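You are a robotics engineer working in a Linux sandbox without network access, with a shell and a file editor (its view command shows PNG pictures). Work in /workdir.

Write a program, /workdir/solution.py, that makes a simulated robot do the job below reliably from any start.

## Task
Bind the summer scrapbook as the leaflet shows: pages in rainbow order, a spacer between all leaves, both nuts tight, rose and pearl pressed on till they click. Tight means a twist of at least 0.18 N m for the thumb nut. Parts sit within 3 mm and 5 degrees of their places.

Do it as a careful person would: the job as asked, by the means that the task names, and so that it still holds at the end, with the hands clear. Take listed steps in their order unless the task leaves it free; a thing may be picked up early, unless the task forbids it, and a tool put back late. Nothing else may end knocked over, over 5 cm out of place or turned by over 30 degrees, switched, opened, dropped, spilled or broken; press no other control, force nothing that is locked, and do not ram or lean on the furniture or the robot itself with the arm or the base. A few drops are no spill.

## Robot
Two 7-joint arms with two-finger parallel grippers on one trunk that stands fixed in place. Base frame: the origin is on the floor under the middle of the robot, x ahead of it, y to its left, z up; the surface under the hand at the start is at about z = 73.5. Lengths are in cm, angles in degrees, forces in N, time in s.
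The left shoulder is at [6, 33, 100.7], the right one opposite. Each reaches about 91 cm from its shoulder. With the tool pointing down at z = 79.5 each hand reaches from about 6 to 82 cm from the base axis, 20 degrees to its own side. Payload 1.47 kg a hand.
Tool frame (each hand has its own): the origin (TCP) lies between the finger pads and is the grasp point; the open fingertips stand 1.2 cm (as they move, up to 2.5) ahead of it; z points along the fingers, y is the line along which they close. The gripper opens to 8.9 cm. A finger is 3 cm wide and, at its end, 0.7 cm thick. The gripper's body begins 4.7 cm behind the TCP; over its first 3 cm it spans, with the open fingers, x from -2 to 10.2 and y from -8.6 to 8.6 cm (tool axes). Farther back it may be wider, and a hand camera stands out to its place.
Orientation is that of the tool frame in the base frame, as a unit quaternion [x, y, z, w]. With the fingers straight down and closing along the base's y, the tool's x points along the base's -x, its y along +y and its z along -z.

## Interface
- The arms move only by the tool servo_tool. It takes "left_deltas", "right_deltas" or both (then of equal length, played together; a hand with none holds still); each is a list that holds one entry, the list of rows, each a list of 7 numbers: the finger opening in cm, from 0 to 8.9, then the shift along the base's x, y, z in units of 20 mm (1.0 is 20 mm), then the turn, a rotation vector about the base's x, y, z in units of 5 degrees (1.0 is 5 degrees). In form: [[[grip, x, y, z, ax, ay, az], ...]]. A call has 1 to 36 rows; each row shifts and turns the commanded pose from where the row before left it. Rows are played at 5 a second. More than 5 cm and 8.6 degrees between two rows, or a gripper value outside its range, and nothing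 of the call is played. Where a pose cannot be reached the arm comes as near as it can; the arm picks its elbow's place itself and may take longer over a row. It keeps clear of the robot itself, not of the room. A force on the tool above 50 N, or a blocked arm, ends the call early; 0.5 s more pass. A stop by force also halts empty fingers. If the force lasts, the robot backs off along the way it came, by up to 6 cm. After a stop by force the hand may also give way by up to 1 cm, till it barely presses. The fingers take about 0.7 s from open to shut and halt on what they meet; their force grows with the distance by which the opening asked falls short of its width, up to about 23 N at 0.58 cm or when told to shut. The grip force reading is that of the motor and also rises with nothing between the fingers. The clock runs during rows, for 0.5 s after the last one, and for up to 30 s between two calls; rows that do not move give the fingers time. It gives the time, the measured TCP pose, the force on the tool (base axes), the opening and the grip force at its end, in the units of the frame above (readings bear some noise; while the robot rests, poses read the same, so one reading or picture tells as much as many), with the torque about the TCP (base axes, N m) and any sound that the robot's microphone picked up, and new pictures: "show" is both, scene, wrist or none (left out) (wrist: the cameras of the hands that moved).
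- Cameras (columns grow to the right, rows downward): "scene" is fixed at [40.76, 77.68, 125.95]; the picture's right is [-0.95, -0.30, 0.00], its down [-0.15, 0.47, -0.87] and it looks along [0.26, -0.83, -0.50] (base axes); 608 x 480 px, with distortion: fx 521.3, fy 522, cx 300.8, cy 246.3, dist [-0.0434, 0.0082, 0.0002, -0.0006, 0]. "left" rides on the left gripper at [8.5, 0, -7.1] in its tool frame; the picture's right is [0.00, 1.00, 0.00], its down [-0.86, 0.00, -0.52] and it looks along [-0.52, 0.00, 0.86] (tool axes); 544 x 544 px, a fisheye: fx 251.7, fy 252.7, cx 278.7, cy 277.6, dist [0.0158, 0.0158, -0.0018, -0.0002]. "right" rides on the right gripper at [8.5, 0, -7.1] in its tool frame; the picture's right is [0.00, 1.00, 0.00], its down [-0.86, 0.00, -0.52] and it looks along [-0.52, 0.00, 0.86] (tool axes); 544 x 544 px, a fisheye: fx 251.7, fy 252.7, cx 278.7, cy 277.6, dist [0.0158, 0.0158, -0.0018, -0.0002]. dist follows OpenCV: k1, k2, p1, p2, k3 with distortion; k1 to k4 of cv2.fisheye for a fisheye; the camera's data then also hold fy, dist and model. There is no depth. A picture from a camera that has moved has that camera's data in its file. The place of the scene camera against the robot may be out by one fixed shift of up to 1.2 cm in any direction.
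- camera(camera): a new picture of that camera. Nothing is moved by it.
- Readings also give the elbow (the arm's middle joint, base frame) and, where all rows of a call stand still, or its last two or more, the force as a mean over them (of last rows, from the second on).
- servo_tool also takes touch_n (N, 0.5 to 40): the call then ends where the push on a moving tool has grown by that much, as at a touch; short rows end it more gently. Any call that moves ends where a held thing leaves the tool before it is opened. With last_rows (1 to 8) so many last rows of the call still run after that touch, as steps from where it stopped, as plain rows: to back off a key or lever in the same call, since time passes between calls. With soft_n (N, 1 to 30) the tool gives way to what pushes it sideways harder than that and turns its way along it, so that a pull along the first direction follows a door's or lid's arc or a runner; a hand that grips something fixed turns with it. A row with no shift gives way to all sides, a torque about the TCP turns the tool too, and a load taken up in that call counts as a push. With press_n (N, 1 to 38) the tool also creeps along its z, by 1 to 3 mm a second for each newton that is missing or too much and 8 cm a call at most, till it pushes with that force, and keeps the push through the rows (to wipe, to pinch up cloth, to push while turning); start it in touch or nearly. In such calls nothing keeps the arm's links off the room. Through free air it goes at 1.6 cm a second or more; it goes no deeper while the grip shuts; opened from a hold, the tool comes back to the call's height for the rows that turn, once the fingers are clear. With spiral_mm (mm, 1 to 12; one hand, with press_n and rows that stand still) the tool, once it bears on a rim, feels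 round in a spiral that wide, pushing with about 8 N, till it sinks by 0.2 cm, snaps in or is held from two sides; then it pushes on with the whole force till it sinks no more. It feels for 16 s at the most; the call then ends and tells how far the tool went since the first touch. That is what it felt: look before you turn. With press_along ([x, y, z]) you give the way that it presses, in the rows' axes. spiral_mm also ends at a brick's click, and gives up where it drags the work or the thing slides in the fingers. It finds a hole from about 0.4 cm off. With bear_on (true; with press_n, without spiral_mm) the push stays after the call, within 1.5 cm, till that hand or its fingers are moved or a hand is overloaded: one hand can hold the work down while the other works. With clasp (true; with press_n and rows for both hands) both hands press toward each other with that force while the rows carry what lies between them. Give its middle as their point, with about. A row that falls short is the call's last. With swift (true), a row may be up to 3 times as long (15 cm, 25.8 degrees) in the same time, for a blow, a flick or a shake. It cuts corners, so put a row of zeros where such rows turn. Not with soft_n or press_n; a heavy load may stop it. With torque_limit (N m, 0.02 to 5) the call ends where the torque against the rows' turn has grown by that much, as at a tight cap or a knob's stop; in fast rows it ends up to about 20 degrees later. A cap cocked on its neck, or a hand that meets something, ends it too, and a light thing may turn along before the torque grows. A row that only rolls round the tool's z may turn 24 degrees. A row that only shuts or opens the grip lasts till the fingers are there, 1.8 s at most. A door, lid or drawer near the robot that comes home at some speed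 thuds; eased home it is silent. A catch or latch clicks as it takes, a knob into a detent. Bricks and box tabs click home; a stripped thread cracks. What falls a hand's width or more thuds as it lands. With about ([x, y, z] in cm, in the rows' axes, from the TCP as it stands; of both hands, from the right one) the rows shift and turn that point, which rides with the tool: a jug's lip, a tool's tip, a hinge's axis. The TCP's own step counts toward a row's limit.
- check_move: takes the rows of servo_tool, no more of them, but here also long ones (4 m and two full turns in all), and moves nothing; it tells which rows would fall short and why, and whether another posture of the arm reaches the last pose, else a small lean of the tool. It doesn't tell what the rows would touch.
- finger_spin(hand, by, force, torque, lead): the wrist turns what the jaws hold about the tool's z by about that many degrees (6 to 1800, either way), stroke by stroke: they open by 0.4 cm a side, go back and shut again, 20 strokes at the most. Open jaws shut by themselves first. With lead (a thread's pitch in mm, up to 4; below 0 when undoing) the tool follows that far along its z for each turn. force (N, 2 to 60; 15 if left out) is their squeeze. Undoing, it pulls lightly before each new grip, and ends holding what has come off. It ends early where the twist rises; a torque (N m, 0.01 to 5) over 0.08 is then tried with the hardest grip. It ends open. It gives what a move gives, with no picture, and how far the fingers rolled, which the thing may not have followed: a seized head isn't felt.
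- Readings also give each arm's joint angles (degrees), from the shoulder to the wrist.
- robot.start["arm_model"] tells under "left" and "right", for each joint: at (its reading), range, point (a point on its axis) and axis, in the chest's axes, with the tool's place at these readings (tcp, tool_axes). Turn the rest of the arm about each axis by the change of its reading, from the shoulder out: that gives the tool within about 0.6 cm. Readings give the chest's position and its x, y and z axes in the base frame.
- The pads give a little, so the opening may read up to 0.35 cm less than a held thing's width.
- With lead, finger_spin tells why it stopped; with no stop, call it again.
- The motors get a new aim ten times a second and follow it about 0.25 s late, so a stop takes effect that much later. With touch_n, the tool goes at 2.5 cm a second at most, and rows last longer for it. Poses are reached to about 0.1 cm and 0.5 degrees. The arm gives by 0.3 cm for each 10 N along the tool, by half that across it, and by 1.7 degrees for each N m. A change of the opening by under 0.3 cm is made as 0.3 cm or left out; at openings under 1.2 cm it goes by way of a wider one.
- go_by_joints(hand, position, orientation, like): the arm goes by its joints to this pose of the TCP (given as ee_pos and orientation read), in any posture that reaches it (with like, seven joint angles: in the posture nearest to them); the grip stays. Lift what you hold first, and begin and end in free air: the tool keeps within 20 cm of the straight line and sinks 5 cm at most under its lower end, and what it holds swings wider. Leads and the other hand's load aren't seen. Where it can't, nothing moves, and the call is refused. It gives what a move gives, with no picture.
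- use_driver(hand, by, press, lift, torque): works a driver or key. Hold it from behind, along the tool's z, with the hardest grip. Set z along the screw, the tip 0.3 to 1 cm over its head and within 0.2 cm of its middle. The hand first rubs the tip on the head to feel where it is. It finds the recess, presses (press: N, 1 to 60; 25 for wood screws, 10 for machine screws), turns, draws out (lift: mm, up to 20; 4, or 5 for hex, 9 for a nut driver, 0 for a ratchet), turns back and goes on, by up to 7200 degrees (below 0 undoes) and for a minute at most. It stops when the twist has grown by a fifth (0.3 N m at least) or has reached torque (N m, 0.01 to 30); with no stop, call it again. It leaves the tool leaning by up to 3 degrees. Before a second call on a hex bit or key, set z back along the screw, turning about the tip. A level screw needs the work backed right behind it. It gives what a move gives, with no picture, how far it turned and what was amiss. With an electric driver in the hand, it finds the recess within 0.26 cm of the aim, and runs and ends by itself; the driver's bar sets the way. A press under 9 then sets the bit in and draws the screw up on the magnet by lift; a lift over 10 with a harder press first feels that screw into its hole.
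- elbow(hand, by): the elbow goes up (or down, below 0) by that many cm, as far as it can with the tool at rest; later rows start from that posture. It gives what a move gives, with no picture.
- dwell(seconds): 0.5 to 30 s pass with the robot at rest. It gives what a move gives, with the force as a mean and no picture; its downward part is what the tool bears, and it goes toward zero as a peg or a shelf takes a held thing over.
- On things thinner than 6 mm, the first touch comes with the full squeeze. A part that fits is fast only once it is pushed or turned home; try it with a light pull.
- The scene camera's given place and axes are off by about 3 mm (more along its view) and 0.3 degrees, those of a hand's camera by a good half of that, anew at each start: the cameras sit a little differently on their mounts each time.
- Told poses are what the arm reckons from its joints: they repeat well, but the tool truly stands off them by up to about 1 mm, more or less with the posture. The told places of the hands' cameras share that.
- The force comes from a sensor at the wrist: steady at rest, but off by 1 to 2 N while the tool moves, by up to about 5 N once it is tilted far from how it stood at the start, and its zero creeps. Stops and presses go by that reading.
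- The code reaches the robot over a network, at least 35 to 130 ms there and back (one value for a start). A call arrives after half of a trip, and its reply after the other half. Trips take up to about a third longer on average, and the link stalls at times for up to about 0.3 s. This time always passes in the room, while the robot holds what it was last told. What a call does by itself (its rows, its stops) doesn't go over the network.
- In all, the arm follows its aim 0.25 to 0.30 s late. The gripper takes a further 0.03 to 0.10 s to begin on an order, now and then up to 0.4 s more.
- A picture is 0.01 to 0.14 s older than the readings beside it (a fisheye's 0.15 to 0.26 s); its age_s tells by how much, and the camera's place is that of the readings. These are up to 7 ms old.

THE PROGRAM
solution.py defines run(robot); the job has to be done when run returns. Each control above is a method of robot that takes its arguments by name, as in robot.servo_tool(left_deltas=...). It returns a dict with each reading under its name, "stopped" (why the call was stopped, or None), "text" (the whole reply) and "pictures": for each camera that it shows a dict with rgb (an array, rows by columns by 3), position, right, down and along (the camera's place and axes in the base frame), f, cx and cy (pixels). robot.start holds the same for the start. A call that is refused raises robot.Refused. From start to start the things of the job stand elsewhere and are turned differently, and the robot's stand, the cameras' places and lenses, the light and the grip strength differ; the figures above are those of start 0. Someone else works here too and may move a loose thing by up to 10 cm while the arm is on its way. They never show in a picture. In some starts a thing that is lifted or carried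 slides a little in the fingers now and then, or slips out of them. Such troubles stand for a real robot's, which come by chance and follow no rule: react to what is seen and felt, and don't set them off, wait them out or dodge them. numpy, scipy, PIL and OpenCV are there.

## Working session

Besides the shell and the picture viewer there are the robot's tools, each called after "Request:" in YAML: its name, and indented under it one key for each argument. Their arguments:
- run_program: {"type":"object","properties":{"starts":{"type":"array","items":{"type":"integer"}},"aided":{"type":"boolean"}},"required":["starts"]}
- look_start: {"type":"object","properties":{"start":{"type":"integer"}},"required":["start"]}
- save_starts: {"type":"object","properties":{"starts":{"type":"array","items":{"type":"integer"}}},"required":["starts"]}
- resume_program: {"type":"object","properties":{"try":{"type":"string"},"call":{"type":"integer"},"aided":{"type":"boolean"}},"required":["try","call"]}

Start 0 reads:
t: 0.0
left_ee_pos: [49.04, 21.2, 98.37]
left_orientation: [-0.001, 1.0, 0.001, 0.0]
left_wrist_force: [0.0, 0.0, 0.0]
left_wrist_torque: [0.0, 0.0, 0.0]
left_finger_gap: 8.87
left_grip_force: 0.0
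left_joint angles: [98.0, -22.9, -73.8, 118.7, -23.6, 69.7, -145.7]
left_elbow: [12.4, 42.2, 128.32]
right_ee_pos: [44.06, -14.03, 100.62]
right_orientation: [-0.001, 1.0, 0.001, 0.0]
right_wrist_force: [0.0, 0.0, 0.0]
right_wrist_torque: [0.0, 0.0, 0.0]
right_finger_gap: 8.87
right_grip_force: 0.1
right_joint angles: [83.4, -16.6, -51.4, 120.7, -13.6, 70.3, -142.2]
right_elbow: [9.49, -38.69, 129.7]
chest position: [-0.0, 0.02, 100.72]
chest axes: [[1.0, 0.0004, 0.0], [-0.0004, 1.0, 0.0], [0.0, 0.0, 1.0]]
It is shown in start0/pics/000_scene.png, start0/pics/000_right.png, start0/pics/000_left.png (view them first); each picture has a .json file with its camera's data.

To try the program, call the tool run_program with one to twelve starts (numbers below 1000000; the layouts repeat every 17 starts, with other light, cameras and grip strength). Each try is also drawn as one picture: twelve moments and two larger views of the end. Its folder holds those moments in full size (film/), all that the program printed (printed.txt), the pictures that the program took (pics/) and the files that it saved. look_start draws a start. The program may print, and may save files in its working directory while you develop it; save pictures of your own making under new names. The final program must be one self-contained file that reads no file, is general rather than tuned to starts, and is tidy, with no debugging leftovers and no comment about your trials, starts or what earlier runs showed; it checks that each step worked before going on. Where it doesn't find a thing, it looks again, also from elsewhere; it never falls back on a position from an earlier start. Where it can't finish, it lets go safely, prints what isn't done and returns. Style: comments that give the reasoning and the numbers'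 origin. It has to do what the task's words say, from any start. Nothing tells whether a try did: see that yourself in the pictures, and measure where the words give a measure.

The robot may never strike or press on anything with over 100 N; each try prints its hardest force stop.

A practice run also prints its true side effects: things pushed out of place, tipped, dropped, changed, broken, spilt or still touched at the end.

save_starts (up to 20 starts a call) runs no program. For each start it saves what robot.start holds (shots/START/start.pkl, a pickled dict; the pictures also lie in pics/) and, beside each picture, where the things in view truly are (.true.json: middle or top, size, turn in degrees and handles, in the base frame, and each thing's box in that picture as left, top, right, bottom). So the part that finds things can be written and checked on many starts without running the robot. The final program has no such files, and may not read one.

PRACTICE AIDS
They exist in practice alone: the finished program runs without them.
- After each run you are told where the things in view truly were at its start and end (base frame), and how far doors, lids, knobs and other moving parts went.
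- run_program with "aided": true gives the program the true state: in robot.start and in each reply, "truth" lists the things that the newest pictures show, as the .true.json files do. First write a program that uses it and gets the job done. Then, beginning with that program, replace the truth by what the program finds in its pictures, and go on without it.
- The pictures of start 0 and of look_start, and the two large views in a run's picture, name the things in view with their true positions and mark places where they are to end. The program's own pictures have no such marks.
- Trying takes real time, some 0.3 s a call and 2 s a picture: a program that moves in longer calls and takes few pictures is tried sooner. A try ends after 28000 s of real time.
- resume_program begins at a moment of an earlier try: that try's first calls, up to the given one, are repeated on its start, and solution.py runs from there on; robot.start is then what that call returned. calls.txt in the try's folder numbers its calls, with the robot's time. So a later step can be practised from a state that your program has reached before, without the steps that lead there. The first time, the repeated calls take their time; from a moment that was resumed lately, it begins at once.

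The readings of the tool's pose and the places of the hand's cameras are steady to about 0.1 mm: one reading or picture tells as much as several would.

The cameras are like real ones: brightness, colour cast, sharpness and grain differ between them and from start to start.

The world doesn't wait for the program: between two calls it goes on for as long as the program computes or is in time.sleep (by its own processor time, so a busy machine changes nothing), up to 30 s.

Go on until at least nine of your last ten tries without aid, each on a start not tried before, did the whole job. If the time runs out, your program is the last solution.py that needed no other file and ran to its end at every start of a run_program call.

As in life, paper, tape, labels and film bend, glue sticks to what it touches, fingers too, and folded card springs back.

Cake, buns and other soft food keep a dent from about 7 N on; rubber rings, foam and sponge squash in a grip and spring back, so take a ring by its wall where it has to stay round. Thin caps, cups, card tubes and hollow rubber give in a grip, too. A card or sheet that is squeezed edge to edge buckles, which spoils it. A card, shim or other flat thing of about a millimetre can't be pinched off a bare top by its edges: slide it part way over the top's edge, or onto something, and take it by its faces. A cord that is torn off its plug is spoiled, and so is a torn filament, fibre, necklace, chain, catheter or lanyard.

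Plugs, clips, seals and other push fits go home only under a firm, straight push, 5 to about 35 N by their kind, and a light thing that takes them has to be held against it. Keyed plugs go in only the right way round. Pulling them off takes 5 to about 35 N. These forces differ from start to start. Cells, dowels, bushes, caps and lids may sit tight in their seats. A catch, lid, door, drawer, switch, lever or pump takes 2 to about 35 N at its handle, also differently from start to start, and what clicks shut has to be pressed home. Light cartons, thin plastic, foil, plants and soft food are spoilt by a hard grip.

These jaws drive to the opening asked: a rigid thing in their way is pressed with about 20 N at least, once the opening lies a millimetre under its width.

```bash
cd /workdir; ls -laR . | head -50; cat start0/pics/*.json; nproc; free -g; python3 -c "import cv2, scipy, numpy; print(cv2.__version__, scipy.__version__, numpy.__version__)"
```

```text
.:
total 16
drwxr-xr-x  4 agent agent 4096 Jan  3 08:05 .
drwxr-xr-x 22 root  root  4096 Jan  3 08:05 ..
drwxr-xr-x  2 agent agent 4096 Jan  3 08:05 pics
drwxr-xr-x  3 agent agent 4096 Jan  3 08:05 start0

./pics:
total 8
drwxr-xr-x 2 agent agent 4096 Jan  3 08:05 .
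drwxr-xr-x 4 agent agent 4096 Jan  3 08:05 ..

./start0:
total 12
drwxr-xr-x 3 agent agent 4096 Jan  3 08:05 .
drwxr-xr-x 4 agent agent 4096 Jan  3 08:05 ..
drwxr-xr-x 2 agent agent 4096 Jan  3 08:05 pics

./start0/pics:
total 1216
drwxr-xr-x 2 agent agent   4096 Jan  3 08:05 .
drwxr-xr-x 3 agent agent   4096 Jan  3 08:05 ..
-rw-r--r-- 1 agent agent    267 Jan  1  1970 000_left.json
-rw-r--r-- 1 agent agent 363910 Jan  1  1970 000_left.png
-rw-r--r-- 1 agent agent    271 Jan  1  1970 000_right.json
-rw-r--r-- 1 agent agent 398630 Jan  1  1970 000_right.png
-rw-r--r-- 1 agent agent    273 Jan  1  1970 000_scene.json
-rw-r--r-- 1 agent agent 458007 Jan  1  1970 000_scene.png
{"position": [40.62, 21.04, 105.39], "right": [-0.0013, 1.0, 0.0033], "down": [0.856, -0.0005, 0.517], "along": [0.517, 0.0035, -0.856], "f": 251.7, "cx": 278.7, "cy": 277.6, "fy": 252.7, "dist": [0.0158, 0.0158, -0.0018, -0.0002], "model": "fisheye", "age_s": 0.174}{"position": [35.61, -13.9, 107.64], "right": [-0.0013, 1.0, 0.0029], "down": [0.8564, -0.0003, 0.5164], "along": [0.5164, 0.0032, -0.8564], "f": 251.7, "cx": 278.7, "cy": 277.6, "fy": 252.7, "dist": [0.0158, 0.0158, -0.0018, -0.0002], "model": "fisheye", "age_s": 0.209}{"position": [40.76, 77.68, 125.95], "right": [-0.9533, -0.3021, 0.0], "down": [-0.1505, 0.4749, -0.8671], "along": [0.262, -0.8266, -0.4982], "f": 521.3, "cx": 300.8, "cy": 246.3, "fy": 522.0, "dist": [-0.0434, 0.0082, 0.0002, -0.0006, 0], "model": "radial", "age_s": 0.1}2
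               total        used        free      shared  buff/cache   available
Mem:               3           0           3           0           0           3
Swap:              0           0           0
4.12.0 1.16.1 2.3.5
```

View /workdir/start0/pics/000_scene.png

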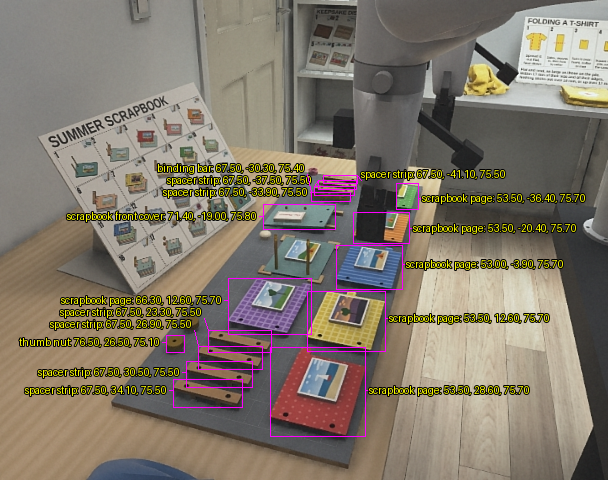

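View /workdir/start0/pics/000_right.png

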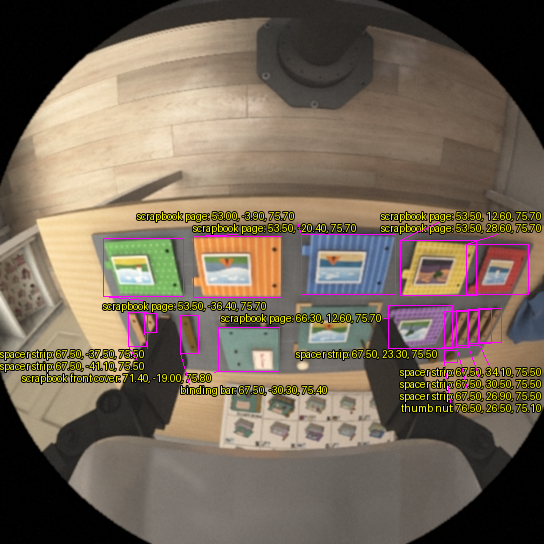

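View /workdir/start0/pics/000_left.png

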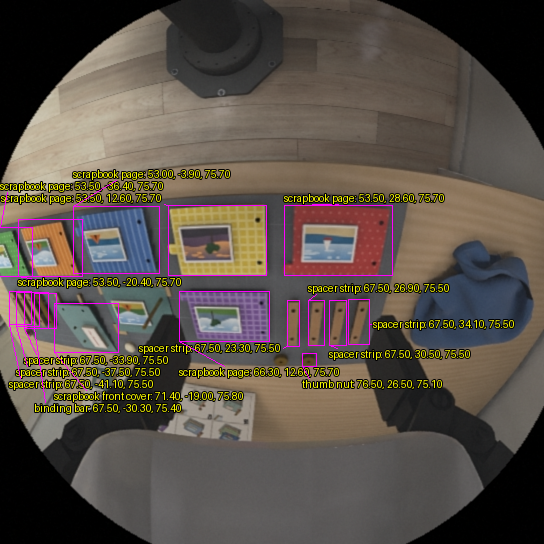

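Request:
save_starts:
  starts: [0,1,2,3,4,5,6,7,8,9,10,11,12,13,14,15,16]

```text
shots/0: start.pkl, pics/000_scene.true.json, pics/000_right.true.json, pics/000_left.true.json
shots/1: start.pkl, pics/000_scene.true.json, pics/000_right.true.json, pics/000_left.true.json
shots/2: start.pkl, pics/000_scene.true.json, pics/000_right.true.json, pics/000_left.true.json
shots/3: start.pkl, pics/000_scene.true.json, pics/000_right.true.json, pics/000_left.true.json
shots/4: start.pkl, pics/000_scene.true.json, pics/000_right.true.json, pics/000_left.true.json
shots/5: start.pkl, pics/000_scene.true.json, pics/000_right.true.json, pics/000_left.true.json
shots/6: start.pkl, pics/000_scene.true.json, pics/000_right.true.json, pics/000_left.true.json
shots/7: start.pkl, pics/000_scene.true.json, pics/000_right.true.json, pics/000_left.true.json
shots/8: start.pkl, pics/000_scene.true.json, pics/000_right.true.json, pics/000_left.true.json
shots/9: start.pkl, pics/000_scene.true.json, pics/000_right.true.json, pics/000_left.true.json
shots/10: start.pkl, pics/000_scene.true.json, pics/000_right.true.json, pics/000_left.true.json
shots/11: start.pkl, pics/000_scene.true.json, pics/000_right.true.json, pics/000_left.true.json
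shots/12: start.pkl, pics/000_scene.true.json, pics/000_right.true.json, pics/000_left.true.json
shots/13: start.pkl, pics/000_scene.true.json, pics/000_right.true.json, pics/000_left.true.json
shots/14: start.pkl, pics/000_scene.true.json, pics/000_right.true.json, pics/000_left.true.json
shots/15: start.pkl, pics/000_scene.true.json, pics/000_right.true.json, pics/000_left.true.json
shots/16: start.pkl, pics/000_scene.true.json, pics/000_right.true.json, pics/000_left.true.json
```

```bash
cd /workdir; ls -R shots/0; cat shots/0/pics/000_scene.true.json; python3 -c "
import pickle
d=pickle.load(open('shots/0/start.pkl','rb'))
for k,v in d.items():
    if k=='pictures':
        for c,p in v.items(): print(c,{a:(b if a!='rgb' else b.shape) for a,b in p.items()})
    else: print(k,v)
"
```

```text
shots/0:
pics
start.pkl

shots/0/pics:
000_left.json
000_left.png
000_left.true.json
000_right.json
000_right.png
000_right.true.json
000_scene.json
000_scene.png
000_scene.true.json
{"time_s": 0.0, "things": [{"name": "spacer strip", "centre": [67.5, 34.1, 75.5], "size": [1.6, 9.2, 0.6], "yaw": -90.0, "tilt": 0, "foot_top_z": [75.2, 75.8], "box": [173, 379, 242, 407]}, {"name": "scrapbook page", "centre": [53.5, 28.6, 75.7], "size": [13.6, 9.8, 0.8], "yaw": -90.0, "tilt": 0, "foot_top_z": [75.3, 76.1], "box": [270, 347, 365, 436]}, {"name": "spacer strip", "centre": [67.5, 30.5, 75.5], "size": [1.6, 9.2, 0.6], "yaw": -90.0, "tilt": 0, "foot_top_z": [75.2, 75.8], "box": [186, 361, 252, 387]}, {"name": "scrapbook page", "centre": [53.5, -20.4, 75.7], "size": [13.6, 9.8, 0.8], "yaw": -90.0, "tilt": 0, "foot_top_z": [75.3, 76.1], "box": [353, 212, 409, 243]}, {"name": "spacer strip", "centre": [67.5, 26.9, 75.5], "size": [1.6, 9.2, 0.6], "yaw": -90.0, "tilt": 0, "foot_top_z": [75.2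, 75.8], "box": [198, 346, 262, 369]}, {"name": "scrapbook page", "centre": [53.5, 12.6, 75.7], "size": [13.6, 9.8, 0.8], "yaw": -90.0, "tilt": 0, "foot_top_z": [75.3, 76.1], "box": [307, 291, 385, 351]}, {"name": "spacer strip", "centre": [67.5, 23.3, 75.5], "size": [1.6, 9.2, 0.6], "yaw": -90.0, "tilt": 0, "foot_top_z": [75.2, 75.8], "box": [208, 330, 271, 352]}, {"name": "scrapbook page", "centre": [53.5, -36.4, 75.7], "size": [13.6, 9.8, 0.8], "yaw": -90.0, "tilt": 0, "foot_top_z": [75.3, 76.1], "box": [396, 183, 418, 209]}, {"name": "spacer strip", "centre": [67.5, -33.9, 75.5], "size": [1.6, 9.2, 0.6], "yaw": -90.0, "tilt": 0, "foot_top_z": [75.2, 75.8], "box": [314, 186, 354, 195]}, {"name": "scrapbook page", "centre": [53.0, -3.9, 75.7], "size": [13.6, 9.8, 0.8], "yaw": -90.0, "tilt": 0, "foot_top_z": [75.3, 76.1], "box": [336, 245, 402, 289]}, {"name": "spacer strip", "centre": [67.5, -37.5, 75.5], "size": [1.6, 9.2, 0.6], "yaw": -90.0, "tilt": 0, "foot_top_z": [75.2, 75.8], "box": [318, 180, 356, 189]}, {"name": "scrapbook page", "centre": [66.3, 12.6, 75.7], "size": [13.6, 9.8, 0.8], "yaw": -90.0, "tilt": 0, "foot_top_z": [75.3, 76.1], "box": [228, 278, 311, 334]}, {"name": "spacer strip", "centre": [67.5, -41.1, 75.5], "size": [1.6, 9.2, 0.6], "yaw": -90.0, "tilt": 0, "foot_top_z": [75.2, 75.8], "box": [323, 175, 357, 183]}, {"name": "scrapbook front cover", "centre": [71.4, -19.0, 75.8], "size": [13.4, 10.4, 1.3], "yaw": 1.0, "tilt": 6, "foot_top_z": [74.4, 77.2], "box": [263, 204, 335, 229]}, {"name": "binding bar", "centre": [67.5, -30.3, 75.4], "size": [1.6, 9.2, 0.4], "yaw": -90.0, "tilt": 0, "foot_top_z": [75.2, 75.6], "box": [311, 192, 350, 201]}, {"name": "thumb nut", "centre": [76.5, 26.5, 75.1], "size": [2.6, 2.6, 1.4], "yaw": -90.0, "tilt": 0, "foot_top_z":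 [74.4, 75.8], "box": [166, 335, 184, 352]}]}stopped None
text t: 0.0
left_ee_pos: [49.04, 21.2, 98.37]
left_orientation: [-0.001, 1.0, 0.001, 0.0]
left_wrist_force: [0.0, 0.0, 0.0]
left_wrist_torque: [0.0, 0.0, 0.0]
left_finger_gap: 8.87
left_grip_force: 0.0
left_joint angles: [98.0, -22.9, -73.8, 118.7, -23.6, 69.7, -145.7]
left_elbow: [12.4, 42.2, 128.32]
right_ee_pos: [44.06, -14.03, 100.62]
right_orientation: [-0.001, 1.0, 0.001, 0.0]
right_wrist_force: [0.0, 0.0, 0.0]
right_wrist_torque: [0.0, 0.0, 0.0]
right_finger_gap: 8.87
right_grip_force: 0.1
right_joint angles: [83.4, -16.6, -51.4, 120.7, -13.6, 70.3, -142.2]
right_elbow: [9.49, -38.69, 129.7]
chest position: [-0.0, 0.02, 100.72]
chest axes: [[1.0, 0.0004, 0.0], [-0.0004, 1.0, 0.0], [0.0, 0.0, 1.0]]
t 0.0
left_ee_pos [49.04, 21.2, 98.37]
left_orientation [-0.001, 1.0, 0.001, 0.0]
left_wrist_force [0.0, 0.0, 0.0]
left_wrist_torque [0.0, 0.0, 0.0]
left_finger_gap 8.87
left_grip_force 0.0
left_joint angles [98.0, -22.9, -73.8, 118.7, -23.6, 69.7, -145.7]
left_elbow [12.4, 42.2, 128.32]
right_ee_pos [44.06, -14.03, 100.62]
right_orientation [-0.001, 1.0, 0.001, 0.0]
right_wrist_force [0.0, 0.0, 0.0]
right_wrist_torque [0.0, 0.0, 0.0]
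right_finger_gap 8.87
right_grip_force 0.1
right_joint angles [83.4, -16.6, -51.4, 120.7, -13.6, 70.3, -142.2]
right_elbow [9.49, -38.69, 129.7]
chest position [-0.0, 0.02, 100.72]
chest axes [[1.0, 0.0004, 0.0], [-0.0004, 1.0, 0.0], [0.0, 0.0, 1.0]]
scene {'position': array([ 40.76,  77.68, 125.95]), 'right': array([-0.9533, -0.3021,  0.    ]), 'down': array([-0.1505,  0.4749, -0.8671]), 'along': array([ 0.262 , -0.8266, -0.4982]), 'f': 521.3, 'cx': 300.8, 'cy': 246.3, 'fy': 522.0, 'dist': array([-0.0434,  0.0082,  0.0002, -0.0006,  0.    ]), 'model': 'radial', 'age_s': 0.1, 'rgb': (480, 608, 3)}
right {'position': array([ 35.61, -13.9 , 107.64]), 'right': array([-0.0013,  1.    ,  0.0029]), 'down': array([ 8.564e-01, -3.000e-04,  5.164e-01]), 'along': array([ 0.5164,  0.0032, -0.8564]), 'f': 251.7, 'cx': 278.7, 'cy': 277.6, 'fy': 252.7, 'dist': array([ 0.0158,  0.0158, -0.0018, -0.0002]), 'model': 'fisheye', 'age_s': 0.209, 'rgb': (544, 544, 3)}
left {'position': array([ 40.62,  21.04, 105.39]), 'right': array([-0.0013,  1.    ,  0.0033]), 'down': array([ 8.56e-01, -5.00e-04,  5.17e-01]), 'along': array([ 0.517 ,  0.0035, -0.856 ]), 'f': 251.7, 'cx': 278.7, 'cy': 277.6, 'fy': 252.7, 'dist': array([ 0.0158,  0.0158, -0.0018, -0.0002]), 'model': 'fisheye', 'age_s': 0.174, 'rgb': (544, 544, 3)}
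arm_model {'left': {'at': [98.02, -22.88, -73.76, 118.72, -23.59, 69.73, -145.75], 'range': [[-175.0, 175.0], [-116.0, 118.0], [-175.0, 175.0], [-3.0, 181.0], [-175.0, 175.0], [-95.0, 178.0], [-175.0, 175.0]], 'point': [[6.0, 33.0, 0.0], [6.0, 33.0, 0.0], [7.59, 44.28, 26.99], [12.39, 42.24, 27.56], [42.75, 25.38, 22.33], [42.75, 25.38, 22.33], [49.04, 21.14, 12.63]], 'axis': [[0.0, 0.0, -1.0], [0.9902, -0.1395, 0.0], [-0.0542, -0.3851, -0.9213], [0.4004, 0.8369, -0.3733], [-0.7761, 0.5263, 0.3474], [0.5619, 0.8272, 0.0022], [-0.0004, -0.0023, 1.0]], 'slides': [False, False, False, False, False, False, False], 'tcp': [49.05, 21.17, -2.35], 'tool_axes': [[-1.0, -0.0011, -0.0004], [-0.0011, 1.0, 0.0023], [0.0004, 0.0023, -1.0]]}, 'right': {'at': [83.42, -16.59, -51.43, 120.69, -13.6, 70.29, -142.23], 'range': [[-175.0, 175.0], [-116.0, 118.0], [-175.0, 175.0], [-3.0, 181.0], [-175.0, 175.0], [-95.0, 178.0], [-175.0, 175.0]], 'point': [[6.0, -33.0, 0.0], [6.0, -33.0, 0.0], [5.04, -41.31, 28.08], [9.48, -38.66, 29.02], [38.07, -18.76, 24.59], [38.07, -18.76, 24.59], [44.07, -14.07, 14.9]], 'axis': [[0.0, 0.0, 1.0], [-0.9934, 0.1147, 0.0], [-0.0327, -0.2836, 0.9584], [-0.5335, 0.8158, 0.2232], [0.7435, 0.5781, -0.3361], [-0.6134, 0.7898, 0.0018], [-0.0001, 0.0022, -1.0]], 'slides': [False, False, False, False, False, False, False], 'tcp': [44.07, -14.04, -0.08], 'tool_axes': [[-1.0, -0.001, 0.0001], [-0.001, 1.0, 0.0022], [-0.0001, 0.0022, -1.0]]}}
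```

```bash
cd /workdir; mkdir -p tmp; python3 -c "
import pickle, cv2, numpy as np
d=pickle.load(open('shots/0/start.pkl','rb'))
im=d['pictures']['scene']['rgb']
cv2.imwrite('tmp/a.png',cv2.resize(im[70:310,20:280,::-1],None,fx=4,fy=4,interpolation=cv2.INTER_CUBIC))
cv2.imwrite('tmp/b.png',cv2.resize(im[150:470,100:450,::-1],None,fx=3,fy=3,interpolation=cv2.INTER_CUBIC))
ims=[pickle.load(open(f'shots/{i}/start.pkl','rb'))['pictures']['scene']['rgb'][:,:,::-1] for i in range(17)]
cv2.imwrite('tmp/c.png',np.vstack([np.hstack(ims[1+3*r:4+3*r]) for r in range(3)]))
"
python3 -c "
import json
for i in range(17):
    s={}
    for c in ['scene','left','right']:
        for t in json.load(open(f'/workdir/shots/{i}/pics/000_{c}.true.json'))['things']:
            t.pop('box'); s[json.dumps(t)]=t
    print(i,len(s))
    if i<3:
      for t in sorted(s.values(),key=lambda t:t['name']): print('  ',list(t.values()))
    else:
      for t in sorted(s.values(),key=lambda t:t['name']):
        if t['name'] not in('spacer strip','scrapbook page'): print('  ',list(t.values()))
"
```

```text
Traceback (most recent call last):
  File "<string>", line 7, in <module>
    t.pop('box'); s[json.dumps(t)]=t
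    ~~~~~^^^^^^^
KeyError: 'box'
```

View /workdir/tmp/a.png

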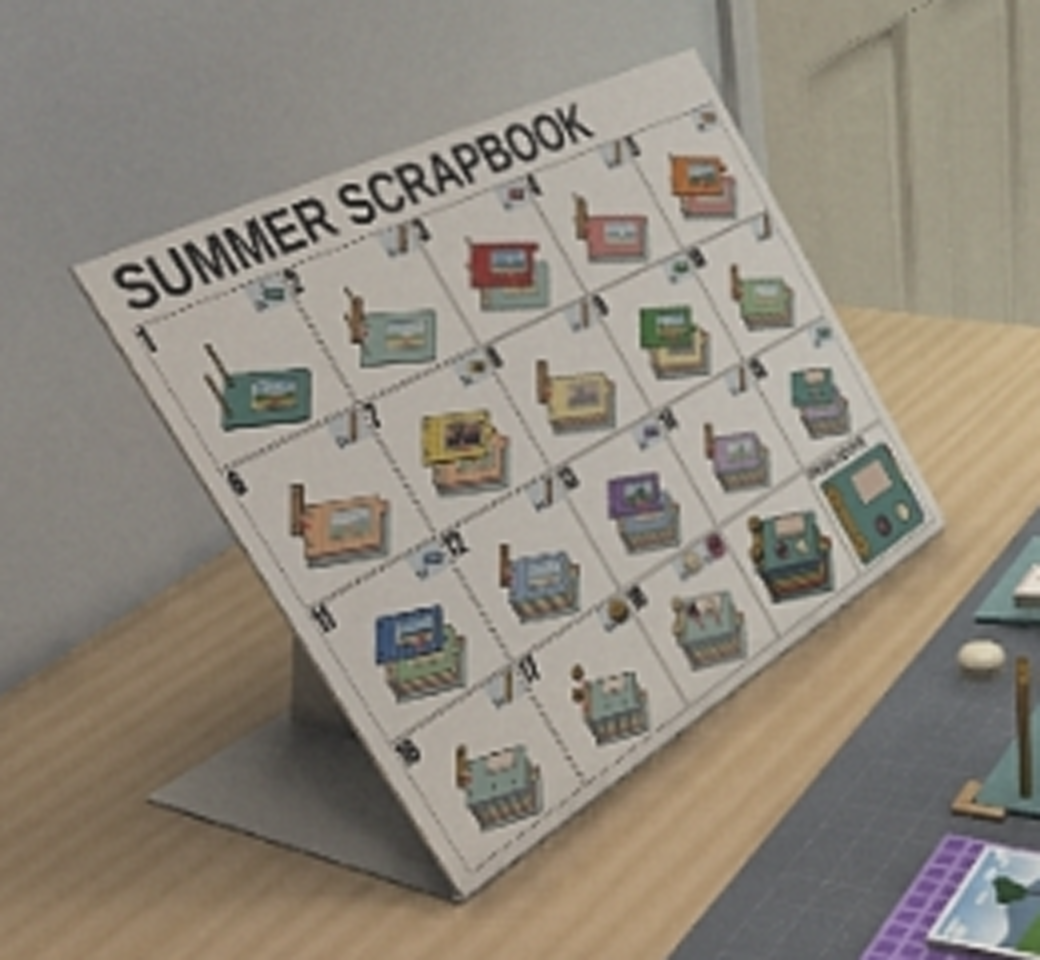

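View /workdir/tmp/b.png

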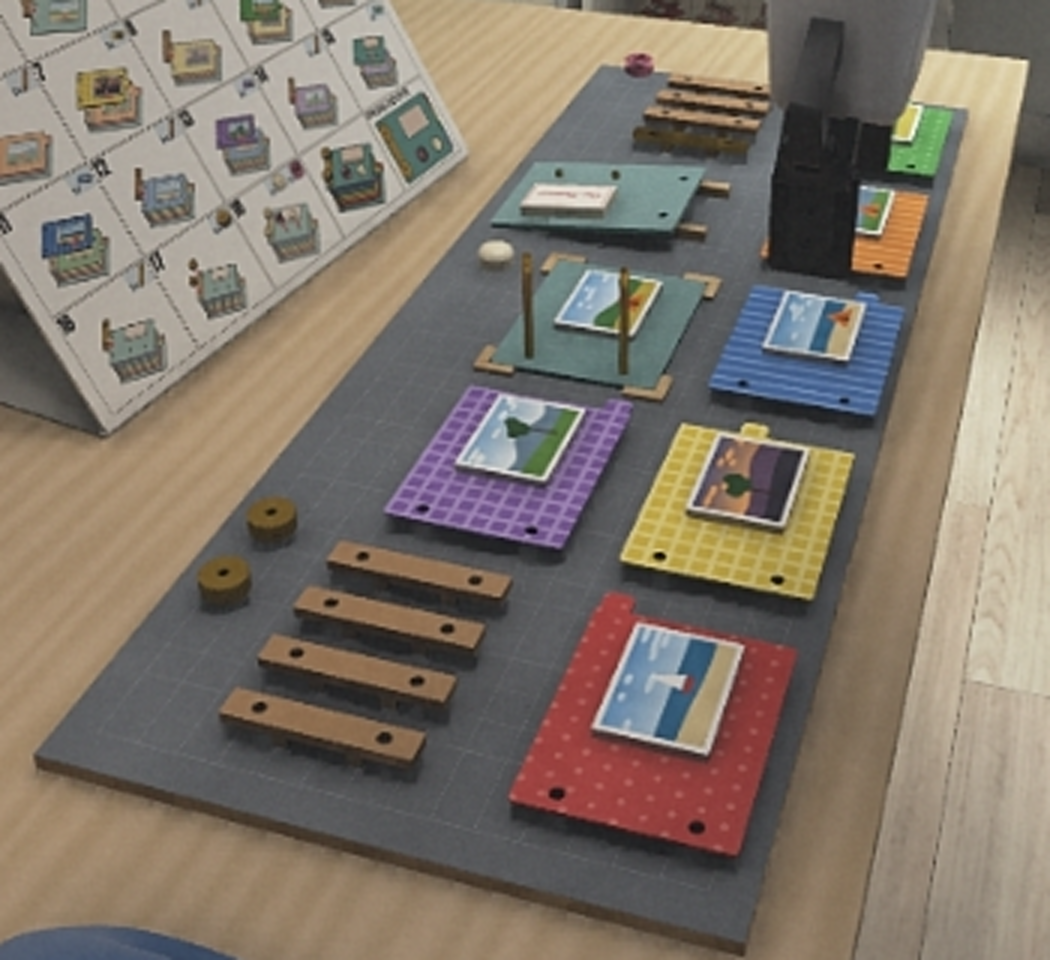

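View /workdir/tmp/c.png

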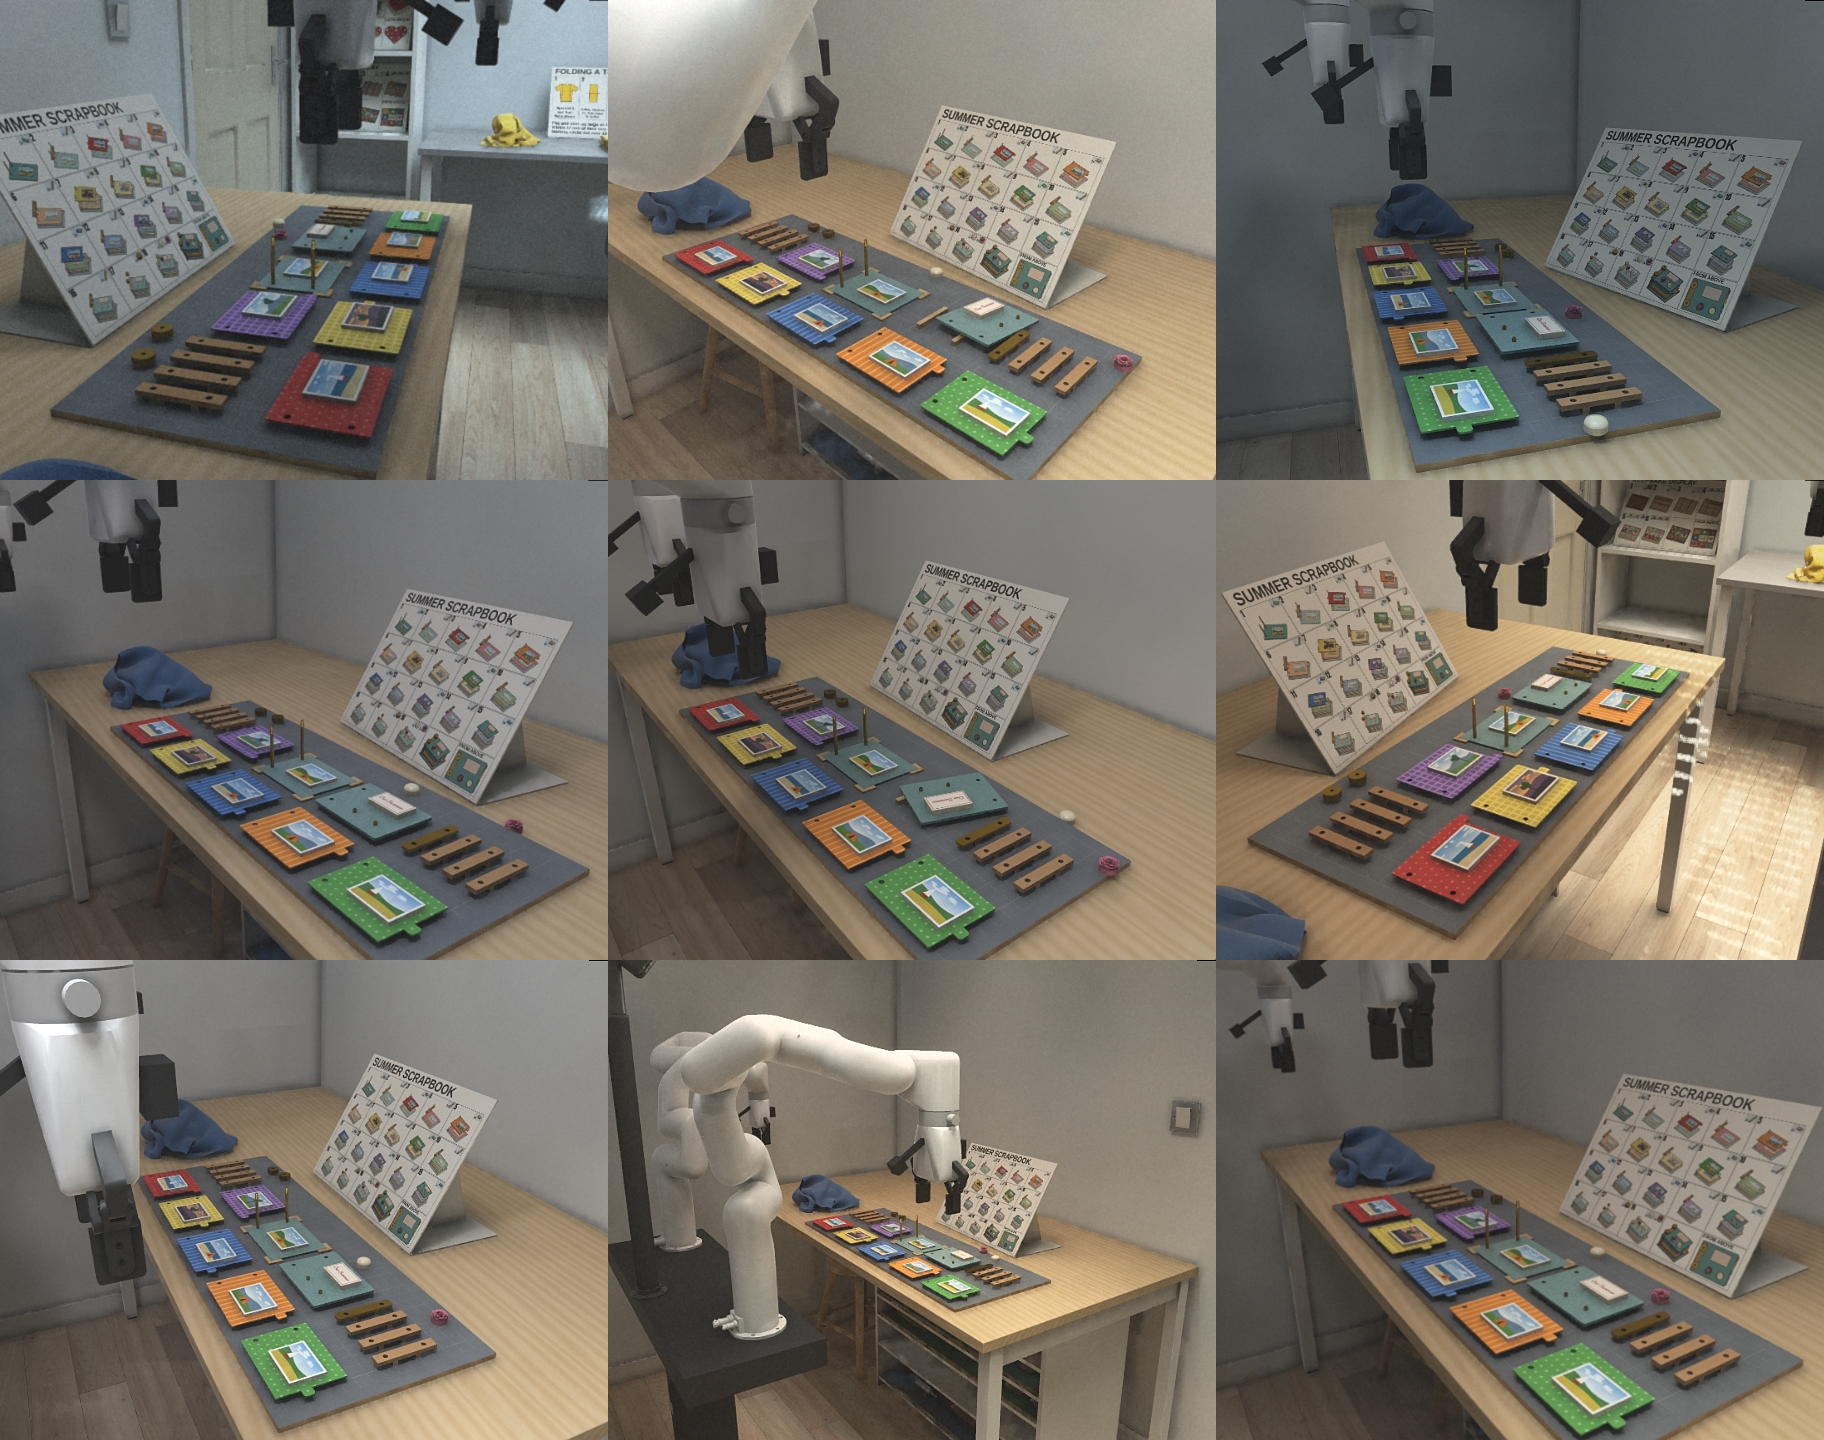

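```bash
cd /workdir; python3 -c "
import json,pickle
for i in range(17):
    s={}
    for c in ['scene','left','right']:
        for t in json.load(open(f'/workdir/shots/{i}/pics/000_{c}.true.json'))['things']:
            t.pop('box',None); s[json.dumps(t)]=t
    d=pickle.load(open(f'shots/{i}/start.pkl','rb'))
    print(i,len(s),d['left_ee_pos'],d['left_orientation'],d['right_ee_pos'],d['right_orientation'],d['chest position'])
    if i<3:
      for t in sorted(s.values(),key=lambda t:t['name']): print('  ',list(t.values()))
    else:
      for t in sorted(s.values(),key=lambda t:t['name']):
        if t['name'] not in('spacer strip','scrapbook page'): print('  ',list(t.values()))
"
```

```text
0 16 [49.04, 21.2, 98.37] [-0.001, 1.0, 0.001, 0.0] [44.06, -14.03, 100.62] [-0.001, 1.0, 0.001, 0.0] [-0.0, 0.02, 100.72]
   ['binding bar', [67.5, -30.3, 75.4], [1.6, 9.2, 0.4], -90.0, 0, [75.2, 75.6]]
   ['scrapbook front cover', [71.4, -19.0, 75.8], [13.4, 10.4, 1.3], 1.0, 6, [74.4, 77.2]]
   ['scrapbook page', [53.5, 28.6, 75.7], [13.6, 9.8, 0.8], -90.0, 0, [75.3, 76.1]]
   ['scrapbook page', [53.5, -20.4, 75.7], [13.6, 9.8, 0.8], -90.0, 0, [75.3, 76.1]]
   ['scrapbook page', [53.5, 12.6, 75.7], [13.6, 9.8, 0.8], -90.0, 0, [75.3, 76.1]]
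   ['scrapbook page', [53.5, -36.4, 75.7], [13.6, 9.8, 0.8], -90.0, 0, [75.3, 76.1]]
   ['scrapbook page', [53.0, -3.9, 75.7], [13.6, 9.8, 0.8], -90.0, 0, [75.3, 76.1]]
   ['scrapbook page', [66.3, 12.6, 75.7], [13.6, 9.8, 0.8], -90.0, 0, [75.3, 76.1]]
   ['spacer strip', [67.5, 34.1, 75.5], [1.6, 9.2, 0.6], -90.0, 0, [75.2, 75.8]]
   ['spacer strip', [67.5, 30.5, 75.5], [1.6, 9.2, 0.6], -90.0, 0, [75.2, 75.8]]
   ['spacer strip', [67.5, 26.9, 75.5], [1.6, 9.2, 0.6], -90.0, 0, [75.2, 75.8]]
   ['spacer strip', [67.5, 23.3, 75.5], [1.6, 9.2, 0.6], -90.0, 0, [75.2, 75.8]]
   ['spacer strip', [67.5, -33.9, 75.5], [1.6, 9.2, 0.6], -90.0, 0, [75.2, 75.8]]
   ['spacer strip', [67.5, -37.5, 75.5], [1.6, 9.2, 0.6], -90.0, 0, [75.2, 75.8]]
   ['spacer strip', [67.5, -41.1, 75.5], [1.6, 9.2, 0.6], -90.0, 0, [75.2, 75.8]]
   ['thumb nut', [76.5, 26.5, 75.1], [2.6, 2.6, 1.4], -90.0, 0, [74.4, 75.8]]
1 16 [54.52, 31.36, 101.2] [-0.001, 1.0, 0.0, 0.0] [42.36, -18.76, 106.17] [0.001, 1.0, -0.001, 0.0] [-0.01, 0.01, 100.7]
   ['binding bar', [67.5, -25.3, 75.4], [1.6, 9.2, 0.4], -90.0, 0, [75.2, 75.6]]
   ['scrapbook front cover', [66.3, -15.0, 75.9], [13.4, 10.4, 1.3], -90.0, 0, [75.3, 76.6]]
   ['scrapbook page', [53.5, 33.6, 75.7], [13.6, 9.8, 0.8], -90.0, 0, [75.3, 76.1]]
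   ['scrapbook page', [53.5, -15.4, 75.7], [13.6, 9.8, 0.8], -90.0, 0, [75.3, 76.1]]
   ['scrapbook page', [53.5, 17.6, 75.7], [13.6, 9.8, 0.8], -90.0, 0, [75.3, 76.1]]
   ['scrapbook page', [53.5, -31.4, 75.7], [13.6, 9.8, 0.8], -90.0, 0, [75.3, 76.1]]
   ['scrapbook page', [53.0, 1.1, 75.7], [13.6, 9.8, 0.8], -90.0, 0, [75.3, 76.1]]
   ['scrapbook page', [66.3, 17.6, 75.7], [13.6, 9.8, 0.8], -90.0, 0, [75.3, 76.1]]
   ['spacer strip', [67.5, 39.1, 75.5], [1.6, 9.2, 0.6], -90.0, 0, [75.2, 75.8]]
   ['spacer strip', [67.5, 35.5, 75.5], [1.6, 9.2, 0.6], -90.0, 0, [75.2, 75.8]]
   ['spacer strip', [67.5, 31.9, 75.5], [1.6, 9.2, 0.6], -90.0, 0, [75.2, 75.8]]
   ['spacer strip', [67.5, 28.3, 75.5], [1.6, 9.2, 0.6], -90.0, 0, [75.2, 75.8]]
   ['spacer strip', [67.5, -28.9, 75.5], [1.6, 9.2, 0.6], -90.0, 0, [75.2, 75.8]]
   ['spacer strip', [67.5, -32.5, 75.5], [1.6, 9.2, 0.6], -90.0, 0, [75.2, 75.8]]
   ['spacer strip', [67.5, -36.1, 75.5], [1.6, 9.2, 0.6], -90.0, 0, [75.2, 75.8]]
   ['thumb nut', [75.2, 33.0, 75.1], [2.6, 2.6, 1.4], 68.0, 0, [74.4, 75.8]]
2 16 [42.67, 17.93, 102.13] [0.0, 1.0, 0.0, 0.0] [40.9, -21.68, 106.24] [0.0, 1.0, 0.0, 0.0] [0.0, -0.0, 100.7]
   ['binding bar', [67.5, -35.3, 75.4], [1.6, 9.2, 0.4], -90.0, 0, [75.2, 75.6]]
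   ['scrapbook front cover', [71.2, -28.9, 75.8], [13.4, 10.4, 1.3], -3.0, 6, [74.4, 77.2]]
   ['scrapbook page', [53.5, 23.6, 75.7], [13.6, 9.8, 0.8], -90.0, 0, [75.3, 76.1]]
   ['scrapbook page', [53.5, -25.4, 75.7], [13.6, 9.8, 0.8], -90.0, 0, [75.3, 76.1]]
   ['scrapbook page', [53.5, 7.6, 75.7], [13.6, 9.8, 0.8], -90.0, 0, [75.3, 76.1]]
   ['scrapbook page', [53.5, -41.4, 75.7], [13.6, 9.8, 0.8], -90.0, 0, [75.3, 76.1]]
   ['scrapbook page', [53.0, -8.9, 75.7], [13.6, 9.8, 0.8], -90.0, 0, [75.3, 76.1]]
   ['scrapbook page', [66.3, 7.6, 75.7], [13.6, 9.8, 0.8], -90.0, 0, [75.3, 76.1]]
   ['spacer strip', [67.5, 29.1, 75.5], [1.6, 9.2, 0.6], -90.0, 0, [75.2, 75.8]]
   ['spacer strip', [67.5, 25.5, 75.5], [1.6, 9.2, 0.6], -90.0, 0, [75.2, 75.8]]
   ['spacer strip', [67.5, 21.9, 75.5], [1.6, 9.2, 0.6], -90.0, 0, [75.2, 75.8]]
   ['spacer strip', [67.5, 18.3, 75.5], [1.6, 9.2, 0.6], -90.0, 0, [75.2, 75.8]]
   ['spacer strip', [67.5, -38.9, 75.5], [1.6, 9.2, 0.6], -90.0, 0, [75.2, 75.8]]
   ['spacer strip', [67.5, -42.5, 75.5], [1.6, 9.2, 0.6], -90.0, 0, [75.2, 75.8]]
   ['spacer strip', [67.5, -46.1, 75.5], [1.6, 9.2, 0.6], -90.0, 0, [75.2, 75.8]]
   ['thumb nut', [76.5, 21.5, 75.1], [2.6, 2.6, 1.4], -90.0, 0, [74.4, 75.8]]
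3 16 [44.23, 13.69, 102.97] [0.0, 1.0, 0.0, 0.0] [51.7, -22.54, 98.06] [0.0, 1.0, 0.0, 0.0] [-0.01, -0.01, 100.71]
   ['binding bar', [67.5, -35.3, 75.4], [1.6, 9.2, 0.4], -90.0, 0, [75.2, 75.6]]
   ['scrapbook front cover', [66.3, -25.0, 75.9], [13.4, 10.4, 1.3], -90.0, 0, [75.3, 76.6]]
   ['thumb nut', [76.5, 21.5, 75.1], [2.6, 2.6, 1.4], -90.0, 0, [74.4, 75.8]]
4 16 [35.0, 60.6, 101.43] [0.0, 1.0, 0.0, -0.001] [37.42, -11.31, 107.57] [-0.001, 1.0, -0.001, 0.0] [0.01, -0.02, 100.7]
   ['binding bar', [67.5, -30.3, 75.4], [1.6, 9.2, 0.4], -90.0, 0, [75.2, 75.6]]
   ['scrapbook front cover', [66.3, -20.0, 75.9], [13.4, 10.4, 1.3], -90.0, 0, [75.3, 76.6]]
   ['thumb nut', [76.0, 27.4, 75.1], [2.6, 2.6, 1.4], 61.0, 0, [74.4, 75.8]]
5 16 [46.38, 17.12, 101.52] [-0.001, 1.0, 0.0, 0.0] [43.2, -16.6, 100.41] [0.0, 1.0, 0.0, 0.0] [0.01, 0.01, 100.7]
   ['binding bar', [67.5, -35.3, 75.4], [1.6, 9.2, 0.4], -90.0, 0, [75.2, 75.6]]
   ['scrapbook front cover', [69.7, -26.1, 75.9], [13.4, 10.4, 1.3], 161.0, 0, [75.3, 76.6]]
   ['thumb nut', [75.5, 20.5, 75.1], [2.6, 2.6, 1.4], -22.0, 0, [74.4, 75.8]]
6 16 [49.62, 8.93, 104.88] [-0.001, 1.0, 0.0, 0.001] [29.17, -65.64, 104.73] [-0.001, 1.0, 0.001, 0.0] [-0.0, 0.0, 100.69]
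   ['binding bar', [67.5, -45.3, 75.4], [1.6, 9.2, 0.4], -90.0, 0, [75.2, 75.6]]
   ['scrapbook front cover', [66.3, -35.0, 75.9], [13.4, 10.4, 1.3], -90.0, 0, [75.3, 76.6]]
   ['thumb nut', [76.5, 11.5, 75.1], [2.6, 2.6, 1.4], -90.0, 0, [74.4, 75.8]]
7 16 [44.49, 12.77, 103.99] [-0.001, 1.0, -0.001, 0.001] [31.5, -63.91, 107.41] [0.0, 1.0, 0.001, 0.0] [-0.01, 0.0, 100.7]
   ['binding bar', [67.5, -40.3, 75.4], [1.6, 9.2, 0.4], -90.0, 0, [75.2, 75.6]]
   ['scrapbook front cover', [66.3, -30.0, 75.9], [13.4, 10.4, 1.3], -90.0, 0, [75.3, 76.6]]
   ['thumb nut', [76.5, 16.5, 75.1], [2.6, 2.6, 1.4], -90.0, 0, [74.4, 75.8]]
8 16 [45.87, 65.74, 98.56] [0.0, 1.0, 0.001, 0.0] [33.56, -62.07, 105.26] [0.0, 1.0, 0.0, 0.0] [-0.01, 0.0, 100.69]
   ['binding bar', [67.5, -35.3, 75.4], [1.6, 9.2, 0.4], -90.0, 0, [75.2, 75.6]]
   ['scrapbook front cover', [66.3, -25.0, 75.9], [13.4, 10.4, 1.3], -90.0, 0, [75.3, 76.6]]
   ['thumb nut', [76.5, 21.5, 75.1], [2.6, 2.6, 1.4], -90.0, 0, [74.4, 75.8]]
9 16 [48.15, 62.78, 99.08] [0.0, 1.0, 0.0, 0.0] [44.03, -23.65, 108.92] [-0.001, 1.0, 0.0, 0.0] [0.01, -0.01, 100.7]
   ['binding bar', [67.5, -40.3, 75.4], [1.6, 9.2, 0.4], -90.0, 0, [75.2, 75.6]]
   ['scrapbook front cover', [66.3, -30.0, 75.9], [13.4, 10.4, 1.3], -90.0, 0, [75.3, 76.6]]
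   ['thumb nut', [75.1, 17.0, 75.1], [2.6, 2.6, 1.4], 47.0, 0, [74.4, 75.8]]
10 16 [43.05, 16.97, 102.19] [0.0, 1.0, 0.0, 0.0] [33.68, -61.96, 103.92] [0.0, 1.0, 0.0, 0.0] [0.01, -0.01, 100.71]
   ['binding bar', [72.5, -35.3, 75.4], [1.6, 9.2, 0.4], -90.0, 0, [75.2, 75.6]]
   ['scrapbook front cover', [71.3, -25.0, 75.9], [13.4, 10.4, 1.3], -90.0, 0, [75.3, 76.6]]
   ['thumb nut', [83.4, 20.9, 75.1], [2.6, 2.6, 1.4], 59.0, 0, [74.4, 75.8]]
11 16 [44.27, 13.47, 102.37] [-0.001, 1.0, 0.0, 0.0] [43.15, -31.43, 104.94] [-0.001, 1.0, 0.0, 0.0] [-0.0, 0.0, 100.69]
   ['binding bar', [67.5, -40.3, 75.4], [1.6, 9.2, 0.4], -90.0, 0, [75.2, 75.6]]
   ['scrapbook front cover', [66.3, -30.0, 75.9], [13.4, 10.4, 1.3], -90.0, 0, [75.3, 76.6]]
   ['thumb nut', [76.5, 16.5, 75.1], [2.6, 2.6, 1.4], -90.0, 0, [74.4, 75.8]]
12 16 [39.87, 23.46, 107.47] [0.0, 1.0, 0.0, 0.0] [44.77, -11.74, 100.8] [0.0, 1.0, 0.0, 0.0] [-0.0, -0.0, 100.7]
   ['binding bar', [67.5, -25.3, 75.4], [1.6, 9.2, 0.4], -90.0, 0, [75.2, 75.6]]
   ['scrapbook front cover', [66.3, -15.0, 75.9], [13.4, 10.4, 1.3], -90.0, 0, [75.3, 76.6]]
   ['thumb nut', [76.5, 31.5, 75.1], [2.6, 2.6, 1.4], -90.0, 0, [74.4, 75.8]]
13 16 [41.88, 19.78, 106.78] [-0.002, 1.0, 0.0, 0.0] [44.82, -11.51, 99.74] [0.0, 1.0, 0.0, 0.0] [-0.01, 0.01, 100.71]
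   ['binding bar', [67.5, -25.3, 75.4], [1.6, 9.2, 0.4], -90.0, 0, [75.2, 75.6]]
   ['scrapbook front cover', [66.3, -15.0, 75.9], [13.4, 10.4, 1.3], -90.0, 0, [75.3, 76.6]]
   ['thumb nut', [76.5, 31.5, 75.1], [2.6, 2.6, 1.4], -90.0, 0, [74.4, 75.8]]
14 16 [44.89, 11.24, 103.9] [0.0, 1.0, 0.0, 0.0] [44.23, -24.34, 100.94] [0.0, 1.0, 0.0, 0.0] [-0.01, -0.0, 100.7]
   ['binding bar', [67.5, -35.3, 75.4], [1.6, 9.2, 0.4], -90.0, 0, [75.2, 75.6]]
   ['scrapbook front cover', [66.3, -25.0, 75.9], [13.4, 10.4, 1.3], -90.0, 0, [75.3, 76.6]]
   ['thumb nut', [76.5, 21.5, 75.1], [2.6, 2.6, 1.4], -90.0, 0, [74.4, 75.8]]
15 16 [45.67, 18.51, 99.36] [-0.001, 1.0, 0.0, 0.0] [33.56, -62.09, 102.07] [0.0, 1.0, 0.0, 0.0] [0.0, 0.01, 100.7]
   ['binding bar', [67.5, -35.3, 75.4], [1.6, 9.2, 0.4], -90.0, 0, [75.2, 75.6]]
   ['scrapbook front cover', [66.3, -25.0, 75.9], [13.4, 10.4, 1.3], -90.0, 0, [75.3, 76.6]]
   ['thumb nut', [76.5, 21.5, 75.1], [2.6, 2.6, 1.4], -90.0, 0, [74.4, 75.8]]
16 16 [45.76, 65.84, 105.14] [0.003, 1.0, 0.0, 0.0] [45.23, -25.1, 103.39] [0.0, 1.0, 0.0, 0.0] [0.0, -0.01, 100.69]
   ['binding bar', [72.5, -35.3, 75.4], [1.6, 9.2, 0.4], -90.0, 0, [75.2, 75.6]]
   ['scrapbook front cover', [71.3, -25.0, 75.9], [13.4, 10.4, 1.3], -90.0, 0, [75.3, 76.6]]
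   ['thumb nut', [81.5, 21.5, 75.1], [2.6, 2.6, 1.4], -90.0, 0, [74.4, 75.8]]
```

Request:
look_start:
  start: 5

```text
t: 0.0
left_ee_pos: [46.38, 17.12, 101.52]
left_orientation: [-0.001, 1.0, 0.0, 0.0]
left_wrist_force: [0.0, 0.0, 0.0]
left_wrist_torque: [0.0, 0.0, 0.0]
left_finger_gap: 8.89
left_grip_force: 0.0
left_joint angles: [76.9, -13.7, -50.6, 117.8, -11.1, 71.3, -149.2]
left_elbow: [9.11, 37.5, 129.99]
right_ee_pos: [43.2, -16.6, 100.41]
right_orientation: [0.0, 1.0, 0.0, 0.0]
right_wrist_force: [0.0, 0.0, 0.0]
right_wrist_torque: [0.0, 0.0, 0.0]
right_finger_gap: 8.89
right_grip_force: 0.1
right_joint angles: [66.5, -17.4, -38.3, 124.6, -11.5, 69.6, -146.4]
right_elbow: [7.11, -38.7, 129.91]
chest position: [0.01, 0.01, 100.7]
chest axes: [[1.0, 0.0004, 0.0], [-0.0004, 1.0, 0.0], [0.0, 0.0, 1.0]]
pictures: runs/002_start5/pics/000_scene.png, runs/002_start5/pics/000_right.png, runs/002_start5/pics/000_left.png
```

```bash
cd /workdir; python3 -c "
import pickle, cv2, numpy as np
ims=[pickle.load(open(f'shots/{i}/start.pkl','rb'))['pictures']['scene']['rgb'][:,:,::-1] for i in range(17)]
ims+= [ims[0]*0]*2
cv2.imwrite('tmp/c.png',np.vstack([np.hstack(ims[10+3*r:13+3*r]) for r in range(3)]))
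"
```

```text
(no output)
```

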